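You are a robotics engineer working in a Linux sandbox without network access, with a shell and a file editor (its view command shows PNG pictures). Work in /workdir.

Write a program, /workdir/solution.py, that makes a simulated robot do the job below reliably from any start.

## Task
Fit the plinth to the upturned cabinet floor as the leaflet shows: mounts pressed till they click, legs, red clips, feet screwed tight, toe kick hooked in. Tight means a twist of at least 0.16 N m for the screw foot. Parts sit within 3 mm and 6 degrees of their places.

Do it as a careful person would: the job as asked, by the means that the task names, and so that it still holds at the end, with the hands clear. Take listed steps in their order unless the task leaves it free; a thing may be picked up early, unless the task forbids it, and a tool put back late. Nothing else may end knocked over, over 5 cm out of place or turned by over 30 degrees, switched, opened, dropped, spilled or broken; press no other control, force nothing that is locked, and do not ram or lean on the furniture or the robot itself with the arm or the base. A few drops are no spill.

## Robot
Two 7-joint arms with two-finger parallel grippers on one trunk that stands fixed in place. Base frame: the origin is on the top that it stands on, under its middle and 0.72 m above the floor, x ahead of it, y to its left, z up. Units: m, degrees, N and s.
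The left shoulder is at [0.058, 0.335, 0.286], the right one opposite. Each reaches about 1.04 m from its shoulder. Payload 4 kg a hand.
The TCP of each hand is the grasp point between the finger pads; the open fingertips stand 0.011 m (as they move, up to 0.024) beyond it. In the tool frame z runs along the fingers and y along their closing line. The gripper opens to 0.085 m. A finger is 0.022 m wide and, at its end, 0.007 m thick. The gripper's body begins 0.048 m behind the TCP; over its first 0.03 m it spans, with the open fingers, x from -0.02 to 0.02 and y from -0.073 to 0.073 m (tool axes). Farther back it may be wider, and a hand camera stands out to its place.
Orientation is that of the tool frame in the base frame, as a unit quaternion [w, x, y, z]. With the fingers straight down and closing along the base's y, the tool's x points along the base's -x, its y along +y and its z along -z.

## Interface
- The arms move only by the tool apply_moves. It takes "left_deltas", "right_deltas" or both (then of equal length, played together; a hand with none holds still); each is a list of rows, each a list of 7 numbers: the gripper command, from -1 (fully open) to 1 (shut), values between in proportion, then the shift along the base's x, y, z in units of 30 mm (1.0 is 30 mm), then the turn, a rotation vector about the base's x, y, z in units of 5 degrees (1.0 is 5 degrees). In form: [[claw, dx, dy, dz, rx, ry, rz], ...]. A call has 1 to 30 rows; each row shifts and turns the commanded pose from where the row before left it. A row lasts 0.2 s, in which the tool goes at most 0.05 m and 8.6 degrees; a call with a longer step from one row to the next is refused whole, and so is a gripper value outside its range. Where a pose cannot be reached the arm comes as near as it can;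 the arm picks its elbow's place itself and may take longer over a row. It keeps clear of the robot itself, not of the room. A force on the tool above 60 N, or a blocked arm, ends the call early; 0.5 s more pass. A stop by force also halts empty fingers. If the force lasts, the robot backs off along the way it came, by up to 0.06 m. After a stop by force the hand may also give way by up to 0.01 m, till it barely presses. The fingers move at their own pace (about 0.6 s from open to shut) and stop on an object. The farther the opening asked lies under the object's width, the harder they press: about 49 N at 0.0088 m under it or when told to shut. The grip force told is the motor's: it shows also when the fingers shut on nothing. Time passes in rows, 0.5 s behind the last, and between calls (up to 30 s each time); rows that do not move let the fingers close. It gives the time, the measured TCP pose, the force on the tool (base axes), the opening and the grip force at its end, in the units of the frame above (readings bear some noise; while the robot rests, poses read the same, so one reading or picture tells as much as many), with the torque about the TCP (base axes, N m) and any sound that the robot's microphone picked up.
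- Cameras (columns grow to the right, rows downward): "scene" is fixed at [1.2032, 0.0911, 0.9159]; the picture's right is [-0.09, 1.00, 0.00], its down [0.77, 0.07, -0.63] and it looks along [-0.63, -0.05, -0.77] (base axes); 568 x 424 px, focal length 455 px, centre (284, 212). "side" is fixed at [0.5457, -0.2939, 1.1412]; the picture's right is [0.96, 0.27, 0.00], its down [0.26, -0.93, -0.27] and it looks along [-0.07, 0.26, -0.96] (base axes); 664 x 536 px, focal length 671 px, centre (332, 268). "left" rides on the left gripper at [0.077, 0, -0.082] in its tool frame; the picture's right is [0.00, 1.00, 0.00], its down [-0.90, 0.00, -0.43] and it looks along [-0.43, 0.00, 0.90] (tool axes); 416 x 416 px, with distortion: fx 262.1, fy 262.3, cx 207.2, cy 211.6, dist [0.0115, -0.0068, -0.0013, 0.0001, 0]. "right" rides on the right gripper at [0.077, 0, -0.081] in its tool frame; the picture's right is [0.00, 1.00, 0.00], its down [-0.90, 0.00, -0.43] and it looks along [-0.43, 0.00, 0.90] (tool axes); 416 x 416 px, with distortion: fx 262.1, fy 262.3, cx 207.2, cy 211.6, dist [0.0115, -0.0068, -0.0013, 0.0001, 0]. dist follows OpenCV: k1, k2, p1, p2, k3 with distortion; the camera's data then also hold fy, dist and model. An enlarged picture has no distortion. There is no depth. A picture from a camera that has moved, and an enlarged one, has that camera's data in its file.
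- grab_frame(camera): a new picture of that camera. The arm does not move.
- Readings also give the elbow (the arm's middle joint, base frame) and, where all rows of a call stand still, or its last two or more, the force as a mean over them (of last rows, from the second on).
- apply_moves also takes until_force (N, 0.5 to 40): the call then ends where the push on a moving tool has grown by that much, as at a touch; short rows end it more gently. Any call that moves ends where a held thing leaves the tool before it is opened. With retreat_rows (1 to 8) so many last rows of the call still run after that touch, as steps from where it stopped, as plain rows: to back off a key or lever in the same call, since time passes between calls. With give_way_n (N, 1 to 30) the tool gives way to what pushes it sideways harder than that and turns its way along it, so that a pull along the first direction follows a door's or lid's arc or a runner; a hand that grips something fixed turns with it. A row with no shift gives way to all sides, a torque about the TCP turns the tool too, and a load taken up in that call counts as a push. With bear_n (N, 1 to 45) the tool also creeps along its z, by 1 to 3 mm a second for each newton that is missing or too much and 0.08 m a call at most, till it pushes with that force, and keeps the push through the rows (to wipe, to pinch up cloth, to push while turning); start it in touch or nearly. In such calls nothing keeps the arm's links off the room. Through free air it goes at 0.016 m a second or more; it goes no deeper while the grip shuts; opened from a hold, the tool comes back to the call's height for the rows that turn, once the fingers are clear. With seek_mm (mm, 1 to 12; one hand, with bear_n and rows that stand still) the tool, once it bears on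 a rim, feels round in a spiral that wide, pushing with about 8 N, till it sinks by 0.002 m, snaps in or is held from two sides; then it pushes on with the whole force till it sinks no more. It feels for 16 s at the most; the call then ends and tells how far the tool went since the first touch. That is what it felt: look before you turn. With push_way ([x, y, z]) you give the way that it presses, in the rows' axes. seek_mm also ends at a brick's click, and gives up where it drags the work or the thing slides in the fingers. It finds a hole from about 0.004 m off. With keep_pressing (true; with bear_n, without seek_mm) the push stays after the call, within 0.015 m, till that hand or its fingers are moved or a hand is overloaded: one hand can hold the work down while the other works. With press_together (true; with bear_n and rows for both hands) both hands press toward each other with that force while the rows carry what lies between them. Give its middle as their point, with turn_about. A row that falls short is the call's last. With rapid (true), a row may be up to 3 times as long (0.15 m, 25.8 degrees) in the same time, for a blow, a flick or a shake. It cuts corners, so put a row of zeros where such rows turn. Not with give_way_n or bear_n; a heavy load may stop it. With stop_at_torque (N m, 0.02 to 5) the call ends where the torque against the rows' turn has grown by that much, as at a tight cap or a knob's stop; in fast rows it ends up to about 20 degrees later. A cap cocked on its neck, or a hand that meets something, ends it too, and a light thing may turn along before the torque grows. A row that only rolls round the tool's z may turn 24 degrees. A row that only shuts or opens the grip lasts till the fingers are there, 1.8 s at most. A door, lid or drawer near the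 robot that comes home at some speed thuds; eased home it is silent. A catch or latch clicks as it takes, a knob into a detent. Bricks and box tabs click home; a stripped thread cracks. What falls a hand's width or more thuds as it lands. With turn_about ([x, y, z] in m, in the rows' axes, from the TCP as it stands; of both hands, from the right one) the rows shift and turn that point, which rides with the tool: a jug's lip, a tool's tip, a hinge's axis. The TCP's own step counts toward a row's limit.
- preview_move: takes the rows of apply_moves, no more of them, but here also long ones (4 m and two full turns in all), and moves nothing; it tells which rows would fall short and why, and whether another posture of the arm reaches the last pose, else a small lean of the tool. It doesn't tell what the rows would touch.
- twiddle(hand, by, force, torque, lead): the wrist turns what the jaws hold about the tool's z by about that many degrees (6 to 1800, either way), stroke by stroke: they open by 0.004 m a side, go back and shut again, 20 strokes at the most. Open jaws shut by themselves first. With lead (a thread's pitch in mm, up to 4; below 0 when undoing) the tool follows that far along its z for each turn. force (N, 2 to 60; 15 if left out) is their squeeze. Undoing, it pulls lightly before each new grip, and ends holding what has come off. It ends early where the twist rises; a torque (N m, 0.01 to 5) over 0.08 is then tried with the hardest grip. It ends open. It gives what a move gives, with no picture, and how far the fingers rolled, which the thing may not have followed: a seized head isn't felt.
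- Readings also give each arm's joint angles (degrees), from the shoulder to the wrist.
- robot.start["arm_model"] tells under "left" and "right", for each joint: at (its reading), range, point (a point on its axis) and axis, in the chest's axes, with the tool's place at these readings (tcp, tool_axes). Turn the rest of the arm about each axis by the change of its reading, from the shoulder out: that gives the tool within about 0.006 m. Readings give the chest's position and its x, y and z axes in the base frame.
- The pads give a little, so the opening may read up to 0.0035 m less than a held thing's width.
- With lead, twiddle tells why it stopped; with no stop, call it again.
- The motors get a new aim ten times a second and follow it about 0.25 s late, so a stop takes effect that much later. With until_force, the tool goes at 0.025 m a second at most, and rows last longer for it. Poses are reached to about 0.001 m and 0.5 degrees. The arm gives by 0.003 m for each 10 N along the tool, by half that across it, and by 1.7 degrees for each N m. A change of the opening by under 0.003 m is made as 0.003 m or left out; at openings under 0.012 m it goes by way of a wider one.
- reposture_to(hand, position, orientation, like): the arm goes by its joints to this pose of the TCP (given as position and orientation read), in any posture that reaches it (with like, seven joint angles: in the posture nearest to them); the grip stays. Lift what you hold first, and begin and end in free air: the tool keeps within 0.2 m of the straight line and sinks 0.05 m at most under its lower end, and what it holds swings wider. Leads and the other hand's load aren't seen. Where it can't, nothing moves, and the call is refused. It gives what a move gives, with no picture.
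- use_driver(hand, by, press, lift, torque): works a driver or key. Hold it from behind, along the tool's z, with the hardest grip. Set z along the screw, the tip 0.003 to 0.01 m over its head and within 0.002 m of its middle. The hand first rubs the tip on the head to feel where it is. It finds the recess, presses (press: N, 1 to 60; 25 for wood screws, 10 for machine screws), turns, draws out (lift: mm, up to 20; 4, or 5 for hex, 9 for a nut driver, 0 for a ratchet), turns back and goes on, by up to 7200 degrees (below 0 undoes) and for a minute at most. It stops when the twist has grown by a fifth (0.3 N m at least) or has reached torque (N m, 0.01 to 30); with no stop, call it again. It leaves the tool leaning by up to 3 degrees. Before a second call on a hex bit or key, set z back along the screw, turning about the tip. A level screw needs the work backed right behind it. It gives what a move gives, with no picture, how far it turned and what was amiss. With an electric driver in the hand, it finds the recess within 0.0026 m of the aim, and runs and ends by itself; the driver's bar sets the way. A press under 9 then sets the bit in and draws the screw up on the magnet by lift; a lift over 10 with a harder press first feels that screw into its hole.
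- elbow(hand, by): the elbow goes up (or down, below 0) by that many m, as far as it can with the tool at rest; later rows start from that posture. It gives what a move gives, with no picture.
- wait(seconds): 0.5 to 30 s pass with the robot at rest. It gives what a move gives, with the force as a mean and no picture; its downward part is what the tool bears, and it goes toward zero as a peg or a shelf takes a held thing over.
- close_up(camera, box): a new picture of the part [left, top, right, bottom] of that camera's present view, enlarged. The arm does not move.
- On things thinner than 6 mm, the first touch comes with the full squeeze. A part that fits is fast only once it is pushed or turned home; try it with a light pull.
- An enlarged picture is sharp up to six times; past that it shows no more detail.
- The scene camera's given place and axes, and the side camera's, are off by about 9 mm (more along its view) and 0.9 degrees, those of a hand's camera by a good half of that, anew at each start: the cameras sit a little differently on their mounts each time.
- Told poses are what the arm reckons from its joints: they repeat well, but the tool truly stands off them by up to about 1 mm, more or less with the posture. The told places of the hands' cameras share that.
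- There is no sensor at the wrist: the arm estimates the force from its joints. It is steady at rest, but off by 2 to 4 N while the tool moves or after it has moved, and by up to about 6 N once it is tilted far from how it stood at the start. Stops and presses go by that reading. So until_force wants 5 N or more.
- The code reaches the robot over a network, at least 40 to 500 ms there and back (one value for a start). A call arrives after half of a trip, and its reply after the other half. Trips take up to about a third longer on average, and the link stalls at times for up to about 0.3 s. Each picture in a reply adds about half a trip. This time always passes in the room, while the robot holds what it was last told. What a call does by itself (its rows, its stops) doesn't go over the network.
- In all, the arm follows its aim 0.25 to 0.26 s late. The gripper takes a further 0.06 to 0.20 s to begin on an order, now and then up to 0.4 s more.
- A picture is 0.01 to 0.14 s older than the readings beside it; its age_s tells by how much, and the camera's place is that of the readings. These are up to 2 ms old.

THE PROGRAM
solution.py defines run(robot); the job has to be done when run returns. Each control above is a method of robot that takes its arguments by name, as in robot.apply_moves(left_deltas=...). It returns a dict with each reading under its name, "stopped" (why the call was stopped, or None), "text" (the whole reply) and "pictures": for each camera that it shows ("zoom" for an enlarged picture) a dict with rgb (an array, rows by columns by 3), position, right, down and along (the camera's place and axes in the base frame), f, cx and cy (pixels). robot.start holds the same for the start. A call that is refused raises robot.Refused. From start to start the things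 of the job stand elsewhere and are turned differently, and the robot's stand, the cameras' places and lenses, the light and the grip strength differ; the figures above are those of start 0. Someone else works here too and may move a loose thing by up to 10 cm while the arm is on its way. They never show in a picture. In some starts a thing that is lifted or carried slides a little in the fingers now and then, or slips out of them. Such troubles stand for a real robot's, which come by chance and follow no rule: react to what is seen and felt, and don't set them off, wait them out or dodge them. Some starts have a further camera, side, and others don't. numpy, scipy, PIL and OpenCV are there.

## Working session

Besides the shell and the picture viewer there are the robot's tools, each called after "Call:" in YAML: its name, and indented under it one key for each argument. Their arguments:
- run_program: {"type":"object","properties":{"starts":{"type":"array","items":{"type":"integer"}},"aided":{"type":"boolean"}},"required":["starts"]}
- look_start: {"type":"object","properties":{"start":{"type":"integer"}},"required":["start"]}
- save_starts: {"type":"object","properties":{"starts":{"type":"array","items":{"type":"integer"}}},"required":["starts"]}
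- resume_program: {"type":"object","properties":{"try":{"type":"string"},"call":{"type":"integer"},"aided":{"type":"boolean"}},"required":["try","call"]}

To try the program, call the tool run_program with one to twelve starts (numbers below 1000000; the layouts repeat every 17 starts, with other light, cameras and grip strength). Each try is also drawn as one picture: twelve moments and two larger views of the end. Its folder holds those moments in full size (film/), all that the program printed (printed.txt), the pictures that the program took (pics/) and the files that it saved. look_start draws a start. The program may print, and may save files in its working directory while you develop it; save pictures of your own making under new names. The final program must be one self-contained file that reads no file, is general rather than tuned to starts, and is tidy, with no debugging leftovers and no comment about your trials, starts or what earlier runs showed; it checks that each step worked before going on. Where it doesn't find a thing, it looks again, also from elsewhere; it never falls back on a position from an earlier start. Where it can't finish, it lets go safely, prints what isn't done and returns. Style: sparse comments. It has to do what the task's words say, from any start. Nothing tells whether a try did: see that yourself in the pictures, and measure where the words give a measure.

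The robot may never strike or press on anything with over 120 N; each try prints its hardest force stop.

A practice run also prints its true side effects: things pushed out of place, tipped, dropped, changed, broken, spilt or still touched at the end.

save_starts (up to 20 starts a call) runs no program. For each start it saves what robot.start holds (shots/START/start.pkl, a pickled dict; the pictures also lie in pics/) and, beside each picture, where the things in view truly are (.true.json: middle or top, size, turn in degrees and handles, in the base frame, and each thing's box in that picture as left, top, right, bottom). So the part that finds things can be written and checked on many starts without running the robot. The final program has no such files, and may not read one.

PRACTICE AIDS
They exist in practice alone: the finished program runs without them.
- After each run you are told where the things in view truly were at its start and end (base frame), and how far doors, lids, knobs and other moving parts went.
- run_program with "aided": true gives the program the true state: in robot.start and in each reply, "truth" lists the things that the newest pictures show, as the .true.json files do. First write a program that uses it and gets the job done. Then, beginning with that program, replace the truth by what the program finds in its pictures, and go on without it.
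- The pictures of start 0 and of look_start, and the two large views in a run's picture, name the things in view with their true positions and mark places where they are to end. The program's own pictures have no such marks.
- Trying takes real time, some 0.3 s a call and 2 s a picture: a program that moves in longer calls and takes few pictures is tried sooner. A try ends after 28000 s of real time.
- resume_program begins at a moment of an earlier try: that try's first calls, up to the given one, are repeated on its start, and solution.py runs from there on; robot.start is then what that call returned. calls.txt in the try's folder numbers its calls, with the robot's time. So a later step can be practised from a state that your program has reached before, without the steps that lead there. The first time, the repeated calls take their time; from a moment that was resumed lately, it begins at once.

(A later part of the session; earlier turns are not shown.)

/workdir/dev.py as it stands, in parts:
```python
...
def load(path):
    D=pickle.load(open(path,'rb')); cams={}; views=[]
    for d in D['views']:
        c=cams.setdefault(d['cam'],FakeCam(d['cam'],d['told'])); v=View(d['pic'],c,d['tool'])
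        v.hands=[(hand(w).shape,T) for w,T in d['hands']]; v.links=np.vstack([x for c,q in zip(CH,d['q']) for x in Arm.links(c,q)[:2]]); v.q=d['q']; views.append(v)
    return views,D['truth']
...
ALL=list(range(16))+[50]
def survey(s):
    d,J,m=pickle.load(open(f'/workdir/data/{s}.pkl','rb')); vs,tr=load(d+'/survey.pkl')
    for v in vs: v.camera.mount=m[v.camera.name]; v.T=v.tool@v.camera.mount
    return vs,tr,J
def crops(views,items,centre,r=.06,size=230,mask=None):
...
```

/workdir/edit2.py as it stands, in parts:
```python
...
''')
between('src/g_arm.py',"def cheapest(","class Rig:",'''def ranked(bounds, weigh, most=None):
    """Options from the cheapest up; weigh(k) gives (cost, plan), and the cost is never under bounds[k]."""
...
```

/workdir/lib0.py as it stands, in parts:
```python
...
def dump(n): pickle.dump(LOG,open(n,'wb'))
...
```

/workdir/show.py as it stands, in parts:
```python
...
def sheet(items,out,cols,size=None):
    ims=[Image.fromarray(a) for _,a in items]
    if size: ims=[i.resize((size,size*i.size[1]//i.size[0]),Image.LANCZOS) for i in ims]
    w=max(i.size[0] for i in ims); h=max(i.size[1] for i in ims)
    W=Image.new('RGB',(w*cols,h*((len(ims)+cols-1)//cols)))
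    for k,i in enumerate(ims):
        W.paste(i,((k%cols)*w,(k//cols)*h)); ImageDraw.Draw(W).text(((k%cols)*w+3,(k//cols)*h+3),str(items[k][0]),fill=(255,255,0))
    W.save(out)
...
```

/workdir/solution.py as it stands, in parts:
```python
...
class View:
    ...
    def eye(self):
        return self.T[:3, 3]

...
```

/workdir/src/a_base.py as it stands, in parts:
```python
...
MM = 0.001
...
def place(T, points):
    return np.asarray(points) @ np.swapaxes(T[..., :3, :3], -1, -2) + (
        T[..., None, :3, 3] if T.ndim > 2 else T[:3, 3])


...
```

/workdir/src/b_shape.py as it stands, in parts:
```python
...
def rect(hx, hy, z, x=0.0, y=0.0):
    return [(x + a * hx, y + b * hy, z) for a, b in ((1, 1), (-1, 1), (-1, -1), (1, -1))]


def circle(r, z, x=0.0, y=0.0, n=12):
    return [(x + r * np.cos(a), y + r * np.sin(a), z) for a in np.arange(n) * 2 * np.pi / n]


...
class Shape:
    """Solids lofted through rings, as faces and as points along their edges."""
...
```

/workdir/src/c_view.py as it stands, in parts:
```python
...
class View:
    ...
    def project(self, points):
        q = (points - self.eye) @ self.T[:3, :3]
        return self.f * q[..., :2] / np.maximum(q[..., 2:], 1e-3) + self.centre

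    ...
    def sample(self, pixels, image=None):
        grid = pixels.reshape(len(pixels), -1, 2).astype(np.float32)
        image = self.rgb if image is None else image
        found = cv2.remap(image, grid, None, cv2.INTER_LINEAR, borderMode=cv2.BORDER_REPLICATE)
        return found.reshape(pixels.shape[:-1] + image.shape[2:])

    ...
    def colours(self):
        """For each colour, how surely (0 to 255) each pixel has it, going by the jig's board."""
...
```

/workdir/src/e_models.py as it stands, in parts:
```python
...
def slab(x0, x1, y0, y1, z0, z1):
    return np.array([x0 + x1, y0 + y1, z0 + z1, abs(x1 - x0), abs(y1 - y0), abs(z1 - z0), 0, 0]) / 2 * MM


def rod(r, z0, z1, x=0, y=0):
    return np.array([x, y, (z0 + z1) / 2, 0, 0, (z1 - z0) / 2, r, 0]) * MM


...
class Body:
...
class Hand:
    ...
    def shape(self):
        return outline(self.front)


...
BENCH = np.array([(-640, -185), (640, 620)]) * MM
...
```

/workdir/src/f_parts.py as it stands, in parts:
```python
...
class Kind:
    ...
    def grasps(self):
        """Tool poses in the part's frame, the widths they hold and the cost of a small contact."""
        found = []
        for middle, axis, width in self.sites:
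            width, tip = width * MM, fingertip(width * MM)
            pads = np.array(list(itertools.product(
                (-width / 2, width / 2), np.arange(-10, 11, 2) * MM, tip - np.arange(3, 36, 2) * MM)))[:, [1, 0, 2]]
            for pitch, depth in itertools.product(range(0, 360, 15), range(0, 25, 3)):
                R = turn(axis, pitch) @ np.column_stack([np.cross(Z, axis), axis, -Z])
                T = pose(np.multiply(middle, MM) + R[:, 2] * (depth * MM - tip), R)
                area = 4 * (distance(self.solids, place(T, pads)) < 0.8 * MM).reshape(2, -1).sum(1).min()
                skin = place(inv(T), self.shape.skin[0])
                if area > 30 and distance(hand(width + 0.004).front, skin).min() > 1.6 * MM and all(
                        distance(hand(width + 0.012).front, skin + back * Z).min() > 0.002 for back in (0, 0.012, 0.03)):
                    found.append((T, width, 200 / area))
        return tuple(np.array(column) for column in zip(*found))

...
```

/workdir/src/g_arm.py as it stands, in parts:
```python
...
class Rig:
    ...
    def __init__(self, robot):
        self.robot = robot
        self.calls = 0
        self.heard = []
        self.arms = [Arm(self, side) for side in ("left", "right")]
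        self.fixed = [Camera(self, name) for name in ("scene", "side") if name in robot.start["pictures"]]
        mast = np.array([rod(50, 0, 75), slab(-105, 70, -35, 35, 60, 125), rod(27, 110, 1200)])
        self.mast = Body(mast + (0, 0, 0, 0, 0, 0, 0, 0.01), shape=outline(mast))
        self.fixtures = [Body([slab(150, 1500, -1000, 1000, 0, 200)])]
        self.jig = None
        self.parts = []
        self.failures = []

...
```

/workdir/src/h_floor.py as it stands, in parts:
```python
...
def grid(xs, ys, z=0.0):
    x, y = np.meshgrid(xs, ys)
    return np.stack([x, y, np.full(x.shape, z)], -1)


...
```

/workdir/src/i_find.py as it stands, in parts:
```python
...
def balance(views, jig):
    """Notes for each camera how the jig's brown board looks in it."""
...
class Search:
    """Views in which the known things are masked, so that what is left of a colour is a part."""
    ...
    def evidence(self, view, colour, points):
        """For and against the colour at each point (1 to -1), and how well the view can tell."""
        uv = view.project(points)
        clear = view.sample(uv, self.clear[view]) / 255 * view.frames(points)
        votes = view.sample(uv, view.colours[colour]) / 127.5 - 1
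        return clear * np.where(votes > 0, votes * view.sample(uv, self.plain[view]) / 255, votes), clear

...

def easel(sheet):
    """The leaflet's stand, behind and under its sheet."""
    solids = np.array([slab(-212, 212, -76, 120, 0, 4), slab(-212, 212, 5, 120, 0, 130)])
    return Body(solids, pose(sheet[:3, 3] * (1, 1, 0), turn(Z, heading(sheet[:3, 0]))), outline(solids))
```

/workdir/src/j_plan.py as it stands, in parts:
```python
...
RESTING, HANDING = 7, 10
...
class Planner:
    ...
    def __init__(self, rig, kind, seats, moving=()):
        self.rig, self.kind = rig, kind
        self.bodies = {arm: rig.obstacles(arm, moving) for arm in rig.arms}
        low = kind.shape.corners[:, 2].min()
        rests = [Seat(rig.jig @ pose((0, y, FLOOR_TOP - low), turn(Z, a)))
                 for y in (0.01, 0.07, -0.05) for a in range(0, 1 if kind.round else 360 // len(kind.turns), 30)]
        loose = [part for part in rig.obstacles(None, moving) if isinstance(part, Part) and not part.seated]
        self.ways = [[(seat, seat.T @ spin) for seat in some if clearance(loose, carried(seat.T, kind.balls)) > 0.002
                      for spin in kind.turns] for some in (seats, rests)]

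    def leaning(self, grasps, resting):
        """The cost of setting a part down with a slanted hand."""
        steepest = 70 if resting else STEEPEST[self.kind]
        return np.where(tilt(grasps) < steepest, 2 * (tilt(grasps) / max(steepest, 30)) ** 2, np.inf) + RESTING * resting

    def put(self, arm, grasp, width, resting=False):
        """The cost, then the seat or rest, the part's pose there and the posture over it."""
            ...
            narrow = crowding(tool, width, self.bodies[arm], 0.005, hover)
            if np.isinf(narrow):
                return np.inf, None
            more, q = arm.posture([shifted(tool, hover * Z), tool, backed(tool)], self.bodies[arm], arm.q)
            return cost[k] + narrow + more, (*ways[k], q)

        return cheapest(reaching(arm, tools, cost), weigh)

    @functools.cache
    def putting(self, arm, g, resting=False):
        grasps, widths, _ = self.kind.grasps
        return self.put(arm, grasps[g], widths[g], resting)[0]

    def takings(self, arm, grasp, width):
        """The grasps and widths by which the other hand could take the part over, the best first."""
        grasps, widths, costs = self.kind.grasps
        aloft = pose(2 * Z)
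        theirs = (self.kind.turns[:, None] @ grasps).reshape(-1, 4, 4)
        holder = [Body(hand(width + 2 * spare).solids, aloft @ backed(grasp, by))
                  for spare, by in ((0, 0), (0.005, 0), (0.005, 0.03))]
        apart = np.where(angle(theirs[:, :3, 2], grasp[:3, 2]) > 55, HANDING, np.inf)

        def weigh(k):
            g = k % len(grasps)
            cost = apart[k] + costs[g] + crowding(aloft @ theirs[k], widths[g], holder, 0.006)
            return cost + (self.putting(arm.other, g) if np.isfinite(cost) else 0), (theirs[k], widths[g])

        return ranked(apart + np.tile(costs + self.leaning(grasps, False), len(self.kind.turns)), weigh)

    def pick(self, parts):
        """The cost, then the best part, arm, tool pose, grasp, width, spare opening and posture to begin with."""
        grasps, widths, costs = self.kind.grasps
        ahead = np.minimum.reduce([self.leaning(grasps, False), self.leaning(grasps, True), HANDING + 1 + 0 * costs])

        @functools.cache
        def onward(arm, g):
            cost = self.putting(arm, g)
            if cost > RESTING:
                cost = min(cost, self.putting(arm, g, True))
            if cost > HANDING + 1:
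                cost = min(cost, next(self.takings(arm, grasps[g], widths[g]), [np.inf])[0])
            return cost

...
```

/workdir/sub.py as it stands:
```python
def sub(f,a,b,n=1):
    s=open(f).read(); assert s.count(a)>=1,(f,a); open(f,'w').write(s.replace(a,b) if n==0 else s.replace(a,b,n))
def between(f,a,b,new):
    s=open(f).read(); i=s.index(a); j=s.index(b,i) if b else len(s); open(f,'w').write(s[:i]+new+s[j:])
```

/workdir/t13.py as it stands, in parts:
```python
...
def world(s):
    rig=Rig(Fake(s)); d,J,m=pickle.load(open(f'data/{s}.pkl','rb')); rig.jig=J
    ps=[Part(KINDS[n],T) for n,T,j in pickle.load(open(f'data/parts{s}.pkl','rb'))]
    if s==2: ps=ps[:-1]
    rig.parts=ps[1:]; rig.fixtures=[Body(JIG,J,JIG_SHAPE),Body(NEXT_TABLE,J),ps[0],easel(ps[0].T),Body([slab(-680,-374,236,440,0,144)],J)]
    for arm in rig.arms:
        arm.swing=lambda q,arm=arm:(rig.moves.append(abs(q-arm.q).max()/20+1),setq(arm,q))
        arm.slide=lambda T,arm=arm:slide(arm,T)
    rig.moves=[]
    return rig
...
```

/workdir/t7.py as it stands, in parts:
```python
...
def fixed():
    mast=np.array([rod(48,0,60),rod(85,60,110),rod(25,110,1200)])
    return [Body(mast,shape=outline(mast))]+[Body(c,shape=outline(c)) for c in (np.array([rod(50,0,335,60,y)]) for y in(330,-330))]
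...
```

View /workdir/v/a.png

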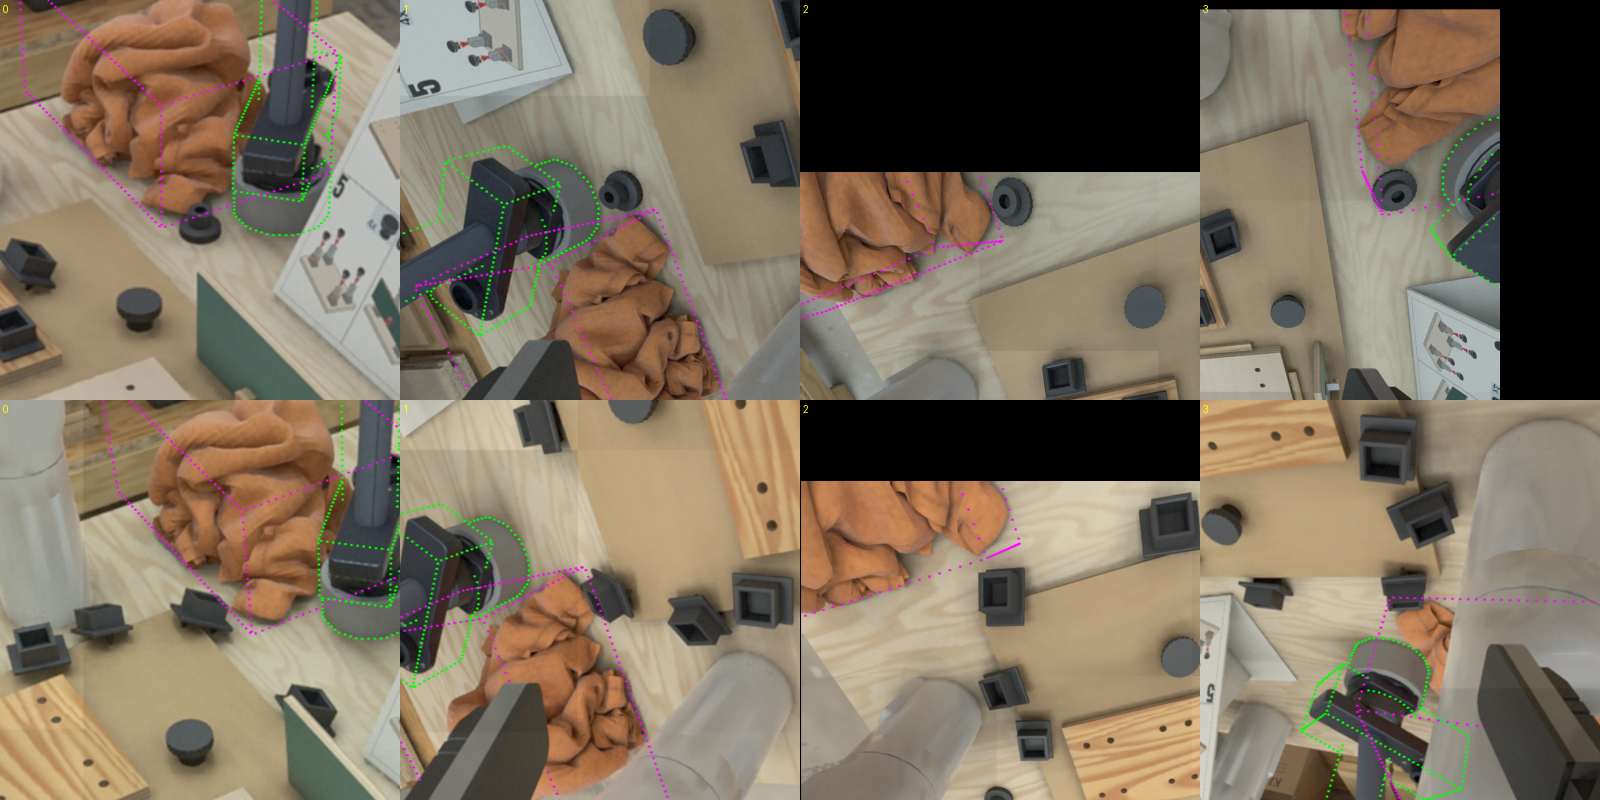

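```bash
cd /workdir && export OMP_NUM_THREADS=1 OPENBLAS_NUM_THREADS=1; python3 - <<'EOF'
from sub import *
sub('src/i_find.py','''

def easel(sheet):''','''
    def heap(self, colour, cell=0.016):
        """Columns round all that has this colour from every side: for a rag, which has no fixed shape."""
        flat = grid(*[np.arange(a - 0.05, b + 0.05, cell) for a, b in BENCH.T])
        masks = {view: cv2.morphologyEx(view.colours[colour], cv2.MORPH_CLOSE, np.ones((view.size[1] // 60,) * 2))
                 for view in self.views}
        tops = np.zeros(flat.shape[:2])
        for z in np.arange(0.006, 0.25, 0.008):
            points = place(self.jig, flat + z * Z)
            shown = np.array([view.sample(view.project(points), masks[view]) > 100 for view in self.views])
            clear = np.array([self.evidence(view, colour, points)[1] > 0.9 for view in self.views])
            tops[((shown & clear).sum(0) >= 2) & ((clear & ~shown).sum(0) == 0)] = z + 0.004
        _, labels, stats, _ = cv2.connectedComponentsWithStats((tops > 0).astype(np.uint8))
        big = (tops > 0) & (stats[labels, cv2.CC_STAT_AREA] * cell ** 2 > 0.01)
        columns = [(x, y, top / 2, cell / 2, cell / 2, top / 2, 0, 0) for (x, y, _), top in zip(flat[big], tops[big])]
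        return [Body(columns, self.jig)] if columns else []


def easel(sheet):''')
sub('src/f_parts.py',"range(0, 360, 15), range(0, 25, 3))","range(0, 360, 15), range(-6, 25, 3))")
f='src/j_plan.py'
between(f,"    @functools.cache\n    def putting","    def takings","""    def putting(self, arm, g):
        \"\"\"The cost of setting the part down, on a seat or else on a rest, by one of the kind's grasps.\"\"\"
        if (arm, g) not in self.known:
            grasp, width = (column[g] for column in self.kind.grasps[:2])
            cost = self.put(arm, grasp, width)[0]
            self.known[arm, g] = min(cost, self.put(arm, grasp, width, True)[0]) if cost > RESTING else cost
        return self.known[arm, g]

""")
sub(f,"self.rig, self.kind = rig, kind\n","self.rig, self.kind, self.known = rig, kind, {}\n")
sub(f,"""                      for spin in kind.turns] for some in (seats, rests)]
""","""                      for spin in kind.turns] for some in (seats, rests)]
        self.least = np.minimum(*(self.leaning(kind.grasps[0], resting) for resting in (False, True)))
""")
sub(f,"np.tile(costs + self.leaning(grasps, False), len","np.tile(costs + self.least, len")
sub(f,"ahead = np.minimum.reduce([self.leaning(grasps, False), self.leaning(grasps, True), HANDING + 1 + 0 * costs])","ahead = np.minimum(self.least, HANDING + 1)")
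sub(f,"""            if cost > RESTING:
                cost = min(cost, self.putting(arm, g, True))
            if cost > HANDING""","""            if cost > HANDING""")
EOF
cat > t17.py <<'EOF'
from t7 import *
ims=[]
for s in ALL:
    vs,tr,J=survey(s); balance(vs,J); t0=time.time()
    h=Search(vs,J,fixed()).heap('orange'); pickle.dump([b.solids for b in h],open(f'data/rag{s}.pkl','wb'))
    im=np.zeros((60,88))
    for b in h:
        for x,y,z,*_ in b.solids: im[59-int((y+.24)/.016),int((x+.695)/.016)]=2*z
    print(s,[(len(b.solids),(b.low*1e3).round(),(b.high*1e3).round()) for b in h],round(time.time()-t0,1))
    ims.append((s,cv2.resize(cv2.applyColorMap((im/.25*255).astype(np.uint8),cv2.COLORMAP_JET)[10:40,:30,::-1],None,fx=8,fy=8,interpolation=cv2.INTER_NEAREST)))
sheet(ims,'v/a.png',6)
EOF
python3 t17.py
```

```text
0 [(156, array([-682.,  189.,    0.]), array([-346.,  461.,  250.]))] 1.0
1 [(226, array([-698.,  221.,    0.]), array([-346.,  525.,  250.]))] 0.8
2 [(192, array([-698.,  237.,    0.]), array([-346.,  493.,  186.]))] 0.8
3 [(118, array([-618.,  237.,    0.]), array([-266.,  413.,  234.]))] 0.8
4 [(185, array([-698.,  237.,    0.]), array([-346.,  493.,  194.]))] 0.9
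5 [(246, array([-698.,  221.,    0.]), array([-314.,  509.,  250.]))] 0.9
6 [(213, array([-682.,  221.,    0.]), array([-346.,  509.,  210.]))] 0.9
7 [(185, array([-682.,  189.,    0.]), array([-346.,  461.,  250.]))] 0.9
8 [(215, array([-682.,  157.,    0.]), array([-378.,  509.,  250.]))] 0.9
9 [(247, array([-698.,  221.,    0.]), array([-330.,  541.,  186.]))] 0.9
10 [(231, array([-698.,  189.,    0.]), array([-330.,  509.,  218.]))] 0.9
11 [(214, array([-682.,  189.,    0.]), array([-314.,  493.,  250.]))] 0.9
12 [(183, array([-634.,  221.,    0.]), array([-378.,  541.,  250.]))] 0.9
13 [(193, array([-698.,  237.,    0.]), array([-378.,  461.,  202.]))] 0.9
14 [(254, array([-698.,  189.,    0.]), array([-346.,  493.,  194.]))] 0.9
15 [(173, array([-666.,  205.,    0.]), array([-330.,  461.,  218.]))] 0.9
50 [(236, array([-698.,  173.,    0.]), array([-314.,  477.,  186.]))] 0.9
```

View /workdir/v/a.png

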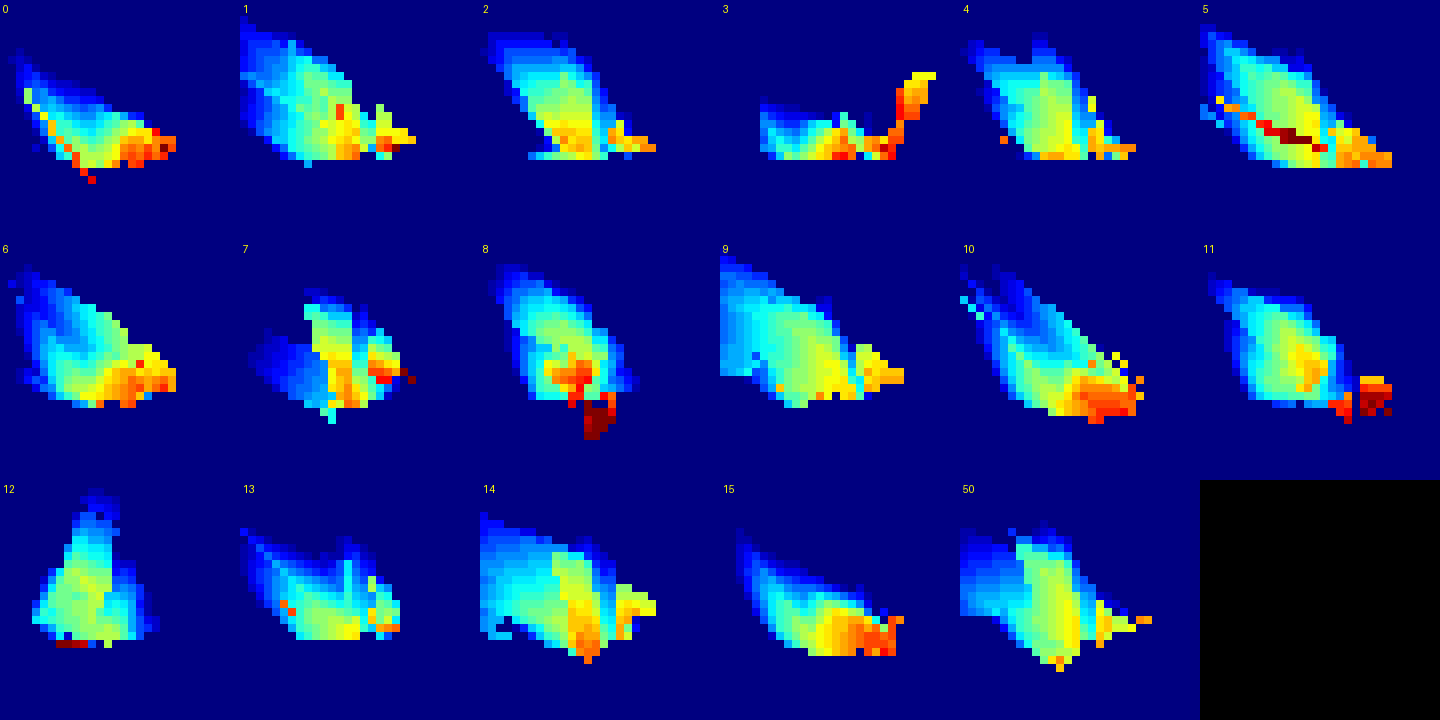

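```bash
cd /workdir && export OMP_NUM_THREADS=1 OPENBLAS_NUM_THREADS=1; python3 - <<'EOF'
from sub import *
between('src/i_find.py','        tops = np.zeros(flat.shape[:2])','        _, labels, stats','''        tops, solid = np.zeros(flat.shape[:2]), True
        for z in np.arange(0.012, 0.25, 0.008):
            points = place(self.jig, flat + z * Z)
            shown = np.array([view.sample(view.project(points), masks[view]) > 100 for view in self.views])
            clear = np.array([self.evidence(view, colour, points)[1] > 0.9 for view in self.views])
            solid = solid & ((shown & clear).sum(0) > (clear & ~shown).sum(0) * 3)
            tops[solid] = z + 0.004
        tops = np.minimum(tops, 1.6 * cell * cv2.distanceTransform((tops > 0).astype(np.uint8), cv2.DIST_L2, 3))
''')
EOF
python3 t17.py
```

```text
0 [(181, array([-698.,  237.,    0.]), array([-378.,  525.,  105.]))] 1.0
1 [(261, array([-698.,  237.,    0.]), array([-378.,  573.,  130.]))] 0.9
2 [(272, array([-698.,  237.,    0.]), array([-378.,  621.,  144.]))] 0.9
3 [(130, array([-634.,  237.,    0.]), array([-378.,  477.,   73.]))] 0.9
4 [(246, array([-698.,  237.,    0.]), array([-378.,  541.,  143.]))] 0.9
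5 [(274, array([-698.,  237.,    0.]), array([-378.,  573.,  144.]))] 0.9
6 [(222, array([-698.,  237.,    0.]), array([-378.,  637.,  128.]))] 0.9
7 [(214, array([-698.,  237.,    0.]), array([-378.,  493.,  144.]))] 0.9
8 [(164, array([-698.,  237.,    0.]), array([-378.,  557.,  119.]))] 0.9
9 [(262, array([-698.,  237.,    0.]), array([-378.,  557.,  136.]))] 0.9
10 [(196, array([-698.,  237.,    0.]), array([-378.,  525.,  130.]))] 0.9
11 [(113, array([-650.,  237.,    0.]), array([-378.,  397.,  108.]))] 0.9
12 [(182, array([-698.,  237.,    0.]), array([-378.,  477.,  130.]))] 0.9
13 [(218, array([-698.,  237.,    0.]), array([-378.,  509.,  133.]))] 0.9
14 [(259, array([-698.,  237.,    0.]), array([-378.,  589.,  152.]))] 0.9
15 [(179, array([-698.,  237.,    0.]), array([-378.,  525.,  122.]))] 0.9
50 [(259, array([-698.,  237.,    0.]), array([-378.,  557.,  144.]))] 0.9
```

View /workdir/v/a.png

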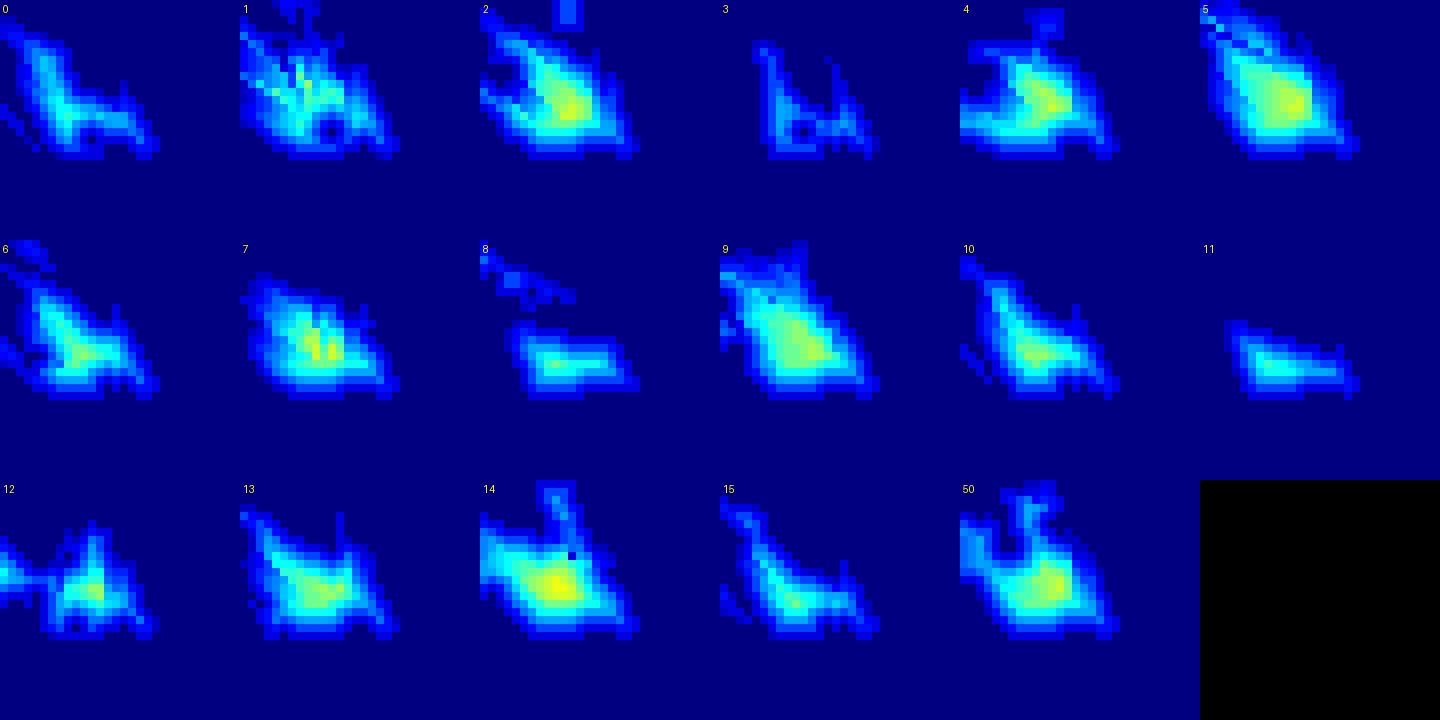

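```bash
cd /workdir && export OMP_NUM_THREADS=1 OPENBLAS_NUM_THREADS=1; python3 - <<'EOF'
from sub import *
between('src/i_find.py','    def heap(self','''

def easel''','''    def heaps(self, colour, cell=0.016):
        """A mound over each wide patch of this colour on the bench: for a rag, which has no fixed shape."""
        flat = grid(*[np.arange(a - 0.05, b - 0.1, cell) for a, b in BENCH.T], 0.012)
        votes = sum(self.evidence(view, colour, place(self.jig, flat + offset))[0]
                    for view in self.views for offset in cell / 4 * np.array([X, -X, Y, -Y]))
        count, labels, stats, _ = cv2.connectedComponentsWithStats((votes > 1).astype(np.uint8))
        patches = np.zeros(labels.shape, np.uint8)
        for k in range(1, count):
            if stats[k, cv2.CC_STAT_AREA] * cell ** 2 > 0.008:
                cv2.fillConvexPoly(patches, cv2.convexHull(np.argwhere(labels == k)[:, ::-1]), 1)
        tops = np.minimum(1.7 * cell * cv2.distanceTransform(patches, cv2.DIST_L2, 3), 0.15)
        columns = [(x, y, top / 2, cell / 2, cell / 2, top / 2, 0, 0)
                   for (x, y, _), top in zip(flat[tops > 0], tops[tops > 0])]
        return [Body(columns, self.jig)] if columns else []
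''')
sub('t17.py',".heap(",".heaps(")
sub('t13.py',"Body([slab(-680,-374,236,440,0,144)],J)]","*[Body(x,J) for x in pickle.load(open(f'data/rag{s}.pkl','rb'))]]")
EOF
python3 t17.py
```

```text
0 [(195, array([-666.,  237.,    0.]), array([-378.,  477.,  150.]))] 0.8
1 [(245, array([-698.,  237.,    0.]), array([-378.,  525.,  150.]))] 0.7
2 [(254, array([-682.,  237.,    0.]), array([-378.,  525.,  150.]))] 0.6
3 [(171, array([-634.,  237.,    0.]), array([-378.,  461.,  150.]))] 0.6
4 [(221, array([-650.,  237.,    0.]), array([-378.,  525.,  150.]))] 0.6
5 [(244, array([-682.,  237.,    0.]), array([-378.,  525.,  150.]))] 0.6
6 [(185, array([-650.,  237.,    0.]), array([-378.,  461.,  150.]))] 0.6
7 [(187, array([-634.,  237.,    0.]), array([-378.,  461.,  150.]))] 0.6
8 [(211, array([-666.,  237.,    0.]), array([-378.,  509.,  150.]))] 0.6
9 [(242, array([-666.,  237.,    0.]), array([-378.,  525.,  150.]))] 0.6
10 [(196, array([-666.,  237.,    0.]), array([-378.,  493.,  150.]))] 0.7
11 [(175, array([-650.,  237.,    0.]), array([-378.,  461.,  150.]))] 0.7
12 [(150, array([-618.,  237.,    0.]), array([-378.,  445.,  150.]))] 0.7
13 [(197, array([-682.,  237.,    0.]), array([-378.,  461.,  150.]))] 0.7
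14 [(249, array([-698.,  237.,    0.]), array([-378.,  525.,  150.]))] 0.7
15 [(193, array([-666.,  237.,    0.]), array([-378.,  493.,  150.]))] 0.7
50 [(235, array([-666.,  237.,    0.]), array([-378.,  525.,  150.]))] 0.7
```

View /workdir/v/a.png

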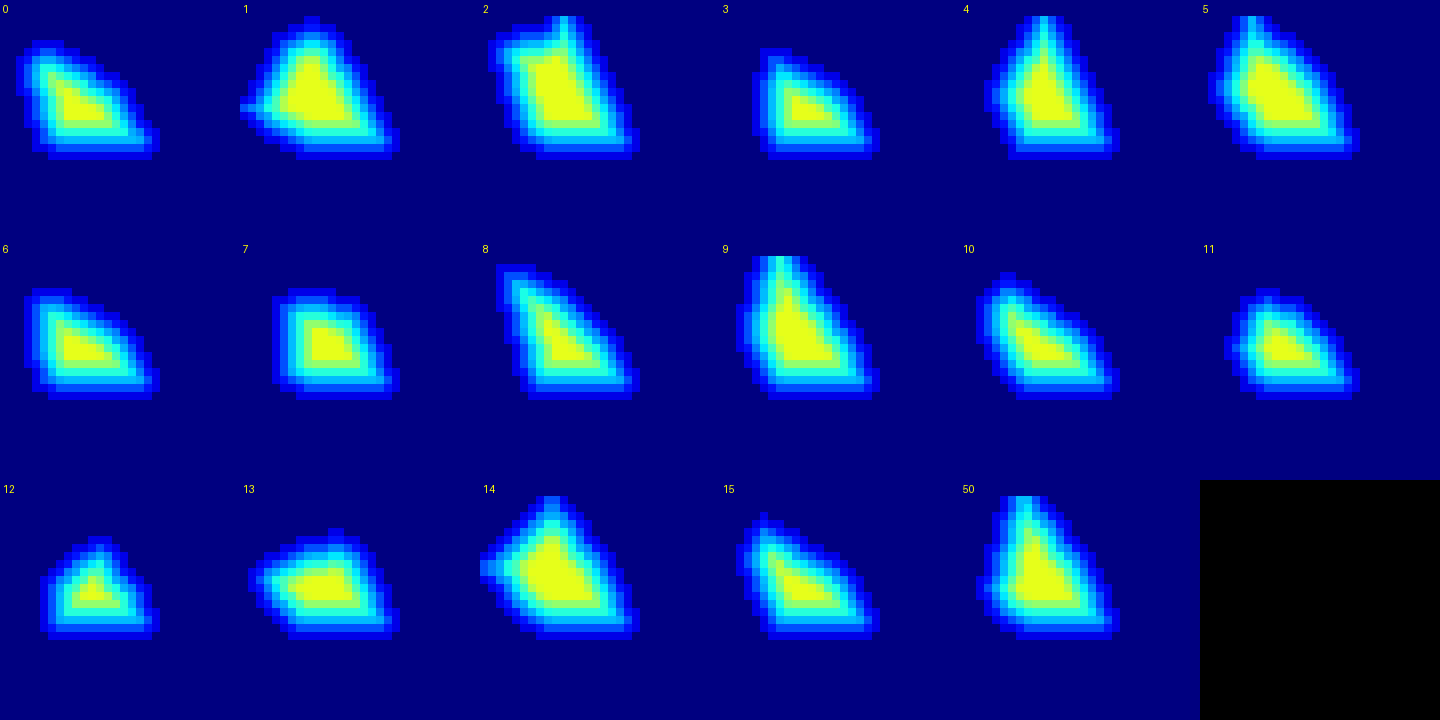

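```bash
cd /workdir && export OMP_NUM_THREADS=1 OPENBLAS_NUM_THREADS=1; cat > t16.py <<'EOF'
from t13 import *
items=[]
mast=np.array([rod(47, 0, 55), rod(44,55,90), slab(-100, 60, -25, 25, 90, 115), rod(22, 115, 400)])
sh=Shape([[circle(r, z + q * hz, x, y,24) if r else rect(hx, hy, z + q * hz, x, y) for q in (-1, 1)] for x, y, z, hx, hy, hz, r, _ in mast / MM],6)
for s in (6,3,7,15,50):
    vs,tr,J=survey(s)
    items+=[(f'{s} {k} {(vs[k].eye*100).round()}',im) for k,im in crops(vs,[(sh,np.eye(4))],np.array((0,0,70))*MM,.13,330)]
print(len(items)); sheet(items[:15],'v/a.png',5)
EOF
python3 t16.py
```

```text
16
```

View /workdir/v/a.png

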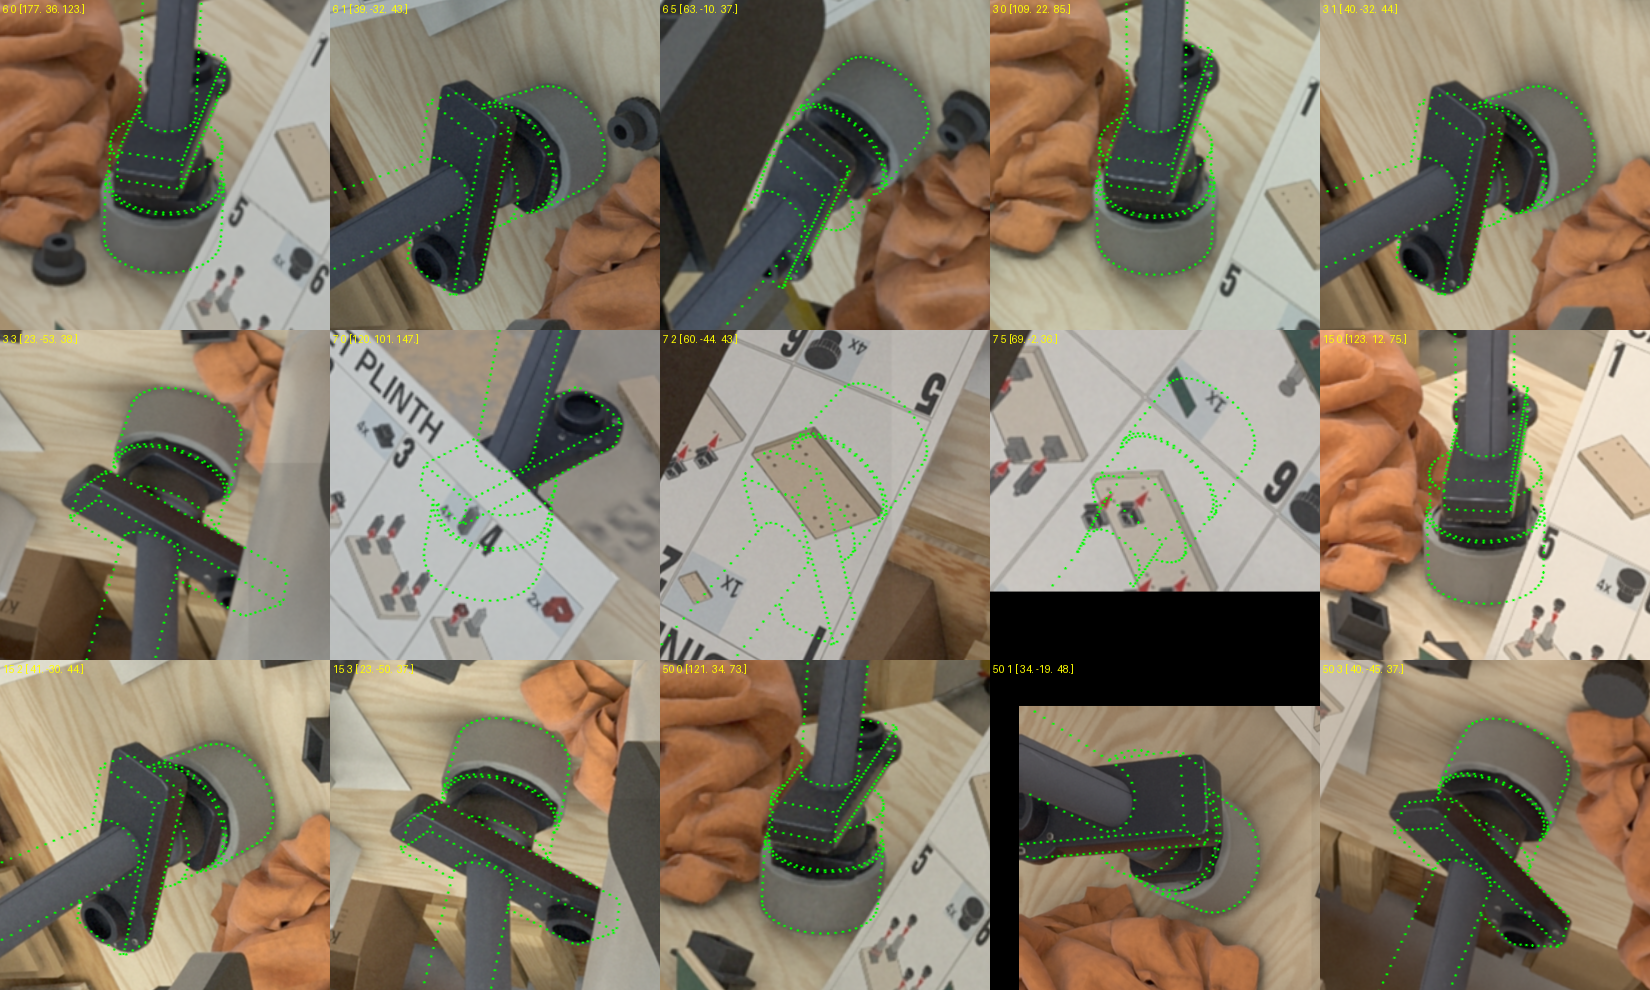

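```bash
cd /workdir && export OMP_NUM_THREADS=1 OPENBLAS_NUM_THREADS=1; python3 - <<'EOF'
from sub import *
sub('src/g_arm.py',"mast = np.array([rod(50, 0, 75), slab(-105, 70, -35, 35, 60, 125), rod(27, 110, 1200)])","mast = np.array([rod(48, 0, 70), rod(32, 70, 90), slab(-102, 69, -26, 26, 84, 112), rod(22, 110, 1200)])")
sub('src/g_arm.py',"(0, 0, 0, 0, 0, 0, 0, 0.01)","(0, 0, 0, 0, 0, 0, 0, 0.004)")
EOF
python3 t13.py fresh; (timeout 540 python3 t13.py 0 1 2 3 4 5 6 7 > v/o1.txt 2>&1 & timeout 540 python3 t13.py 8 9 10 11 12 13 14 15 50 > v/o2.txt 2>&1; wait); cat v/o1.txt v/o2.txt | cut -c1-220
```

```text
0 |m l2>0 l2>1 l4>2 r4>1 |l r1>0 l1>0 l2>1 l12H12>1 |c l3>1 l21s30>1 |f l2>0 l3>0 l4>0 l11R>8 l2>0 |t l1>0 cpu 45 moves 50 166s
1 |m l2>0 l1>0 l2>1 r2>0 |l l1>0 l1>0 l2>1 l12H12>1 |c l2>1 r13R>8 r2>0 |f l2>0 l2>0 l4>0 r14H14>1 |t l2>2 cpu 59 moves 63 218s
2 |m l2>0 r2>0 l3>1 l5>3 |l l1>0 l1>0 l2>1 l3>2 |c l2>1 l3>1 |f l2>0 l2>0 l2>0 l10R>8 l2>0 |t l1>0 cpu 43 moves 48 162s
3 |m l2>0 r3>1 l4no clear way for the left arm |l l1>0 l1>0 l1>0 l12H12>0 |c l3>1 r6>3 |f l2>0 l2>0 l9R>7 l2>0 l15H14>1 |t l1>0 cpu 82 moves 54 190s
4 |m l2>0 l1>0 l3>1 l4>2 |l l1>0 l1>0 l1>0 l4>2 |c l3>1 l11s4>1 |f l2>0 l2>0 l4>0 l10R>8 l2>0 |t l1>0 cpu 46 moves 51 147s
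5 |m l2>0 r2>0 r2>1 l3>1 |l l1>0 l1>0 l1>0 l1>0 |c l2>1 r4>1 |f l3>0 l2>0 l3>0 l14H14>1 |t l2>1 cpu 31 moves 56 185s
6 |m l1>0 l1>0 l2>1 l2>1 |l l1>0 l1>0 l1>0 l1>0 |c l2>1 l8>3 |f l2>0 l2>0 l14H14>1 l16H14>1 |t r1>0 cpu 61 moves 55 182s
7 |m r1>0 r1>0 r2>1 r2>1 |l r1>0 r1>0 l1>0 r12H11>0 |c l2>1 l3>2 |f l2>0 l2>0 r2>0 l20H21R>8 l2>0 |t l1>0 cpu 69 moves 60 191s
8 |m r1>0 r1>0 r2>0 l3>0 |l l1>0 l1>0 r1>0 r1>1 |c l2>1 l5>3 |f l2>0 l2>0 r2>0 r2>0 |t r1>1 cpu 46 moves 50 152s
9 |m l1>0 l2>1 l2>1 r4>2 |l l1>0 l2>1 l12H11>1 l12H12>0 |c l2>0 l9>7 |f l3>0 l4>0 l14H13>0 r14H14>1 |t l1>1 cpu 87 moves 67 225s
10 |m l2>0 l1>0 l1>0 l1>0 |l l0>0 l1>0 l1>0 l2>1 |c l2>1 l2>1 |f l2>0 l2>0 l9R>7 l2>0 l16H14>1 |t r1>0 cpu 30 moves 49 142s
11 |m r1>0 r1>0 r1>1 r2>1 |l r1>0 l1>0 l1>0 l1>1 |c l2>0 l6>4 |f l2>0 l2>0 r2>0 r2>0 |t r1>1 cpu 46 moves 45 132s
12 |m r1>0 r1>0 r2>1 l3>1 |l l1>0 l1>0 l1>0 l1>1 |c l2>1 l12R>7 r2>1 |f r2>0 r2>0 l2>0 l14H13>0 |t l1>0 cpu 63 moves 54 177s
13 |m r1>0 r2>1 l2>1 l2>1 |l l1>0 l1>0 l0>0 l12H11>0 |c r3>1 l3>1 |f l2>0 l2>0 l2>0 l3>1 |t r1>0 cpu 39 moves 52 151s
14 |m r1>0 l2>0 r3>1 l10R>8 r1>0 |l r1>0 l1>0 l2>1 l12H12>0 |c l3>1 l4>1 |f l2>0 l2>0 l2>0 l3>1 |t r1>0 cpu 39 moves 60 178s
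15 |m l2>0 l2>1 l6>4 l13H12>0 |l r1>0 r1>0 l1>0 l1>1 |c l2>1 r3>1 |f l3>0 l3>0 l3>0 l9R>7 l2>0 |t l1>0 cpu 38 moves 52 159s
50 |m r2>0 l2>0 l4>2 r13H12>0 |l l0>0 l1>0 l1>0 l1>0 |c l2>1 l6>2 |f l2>0 l2>0 l2>0 l4>0 |t l1>1 cpu 26 moves 54 157s
```

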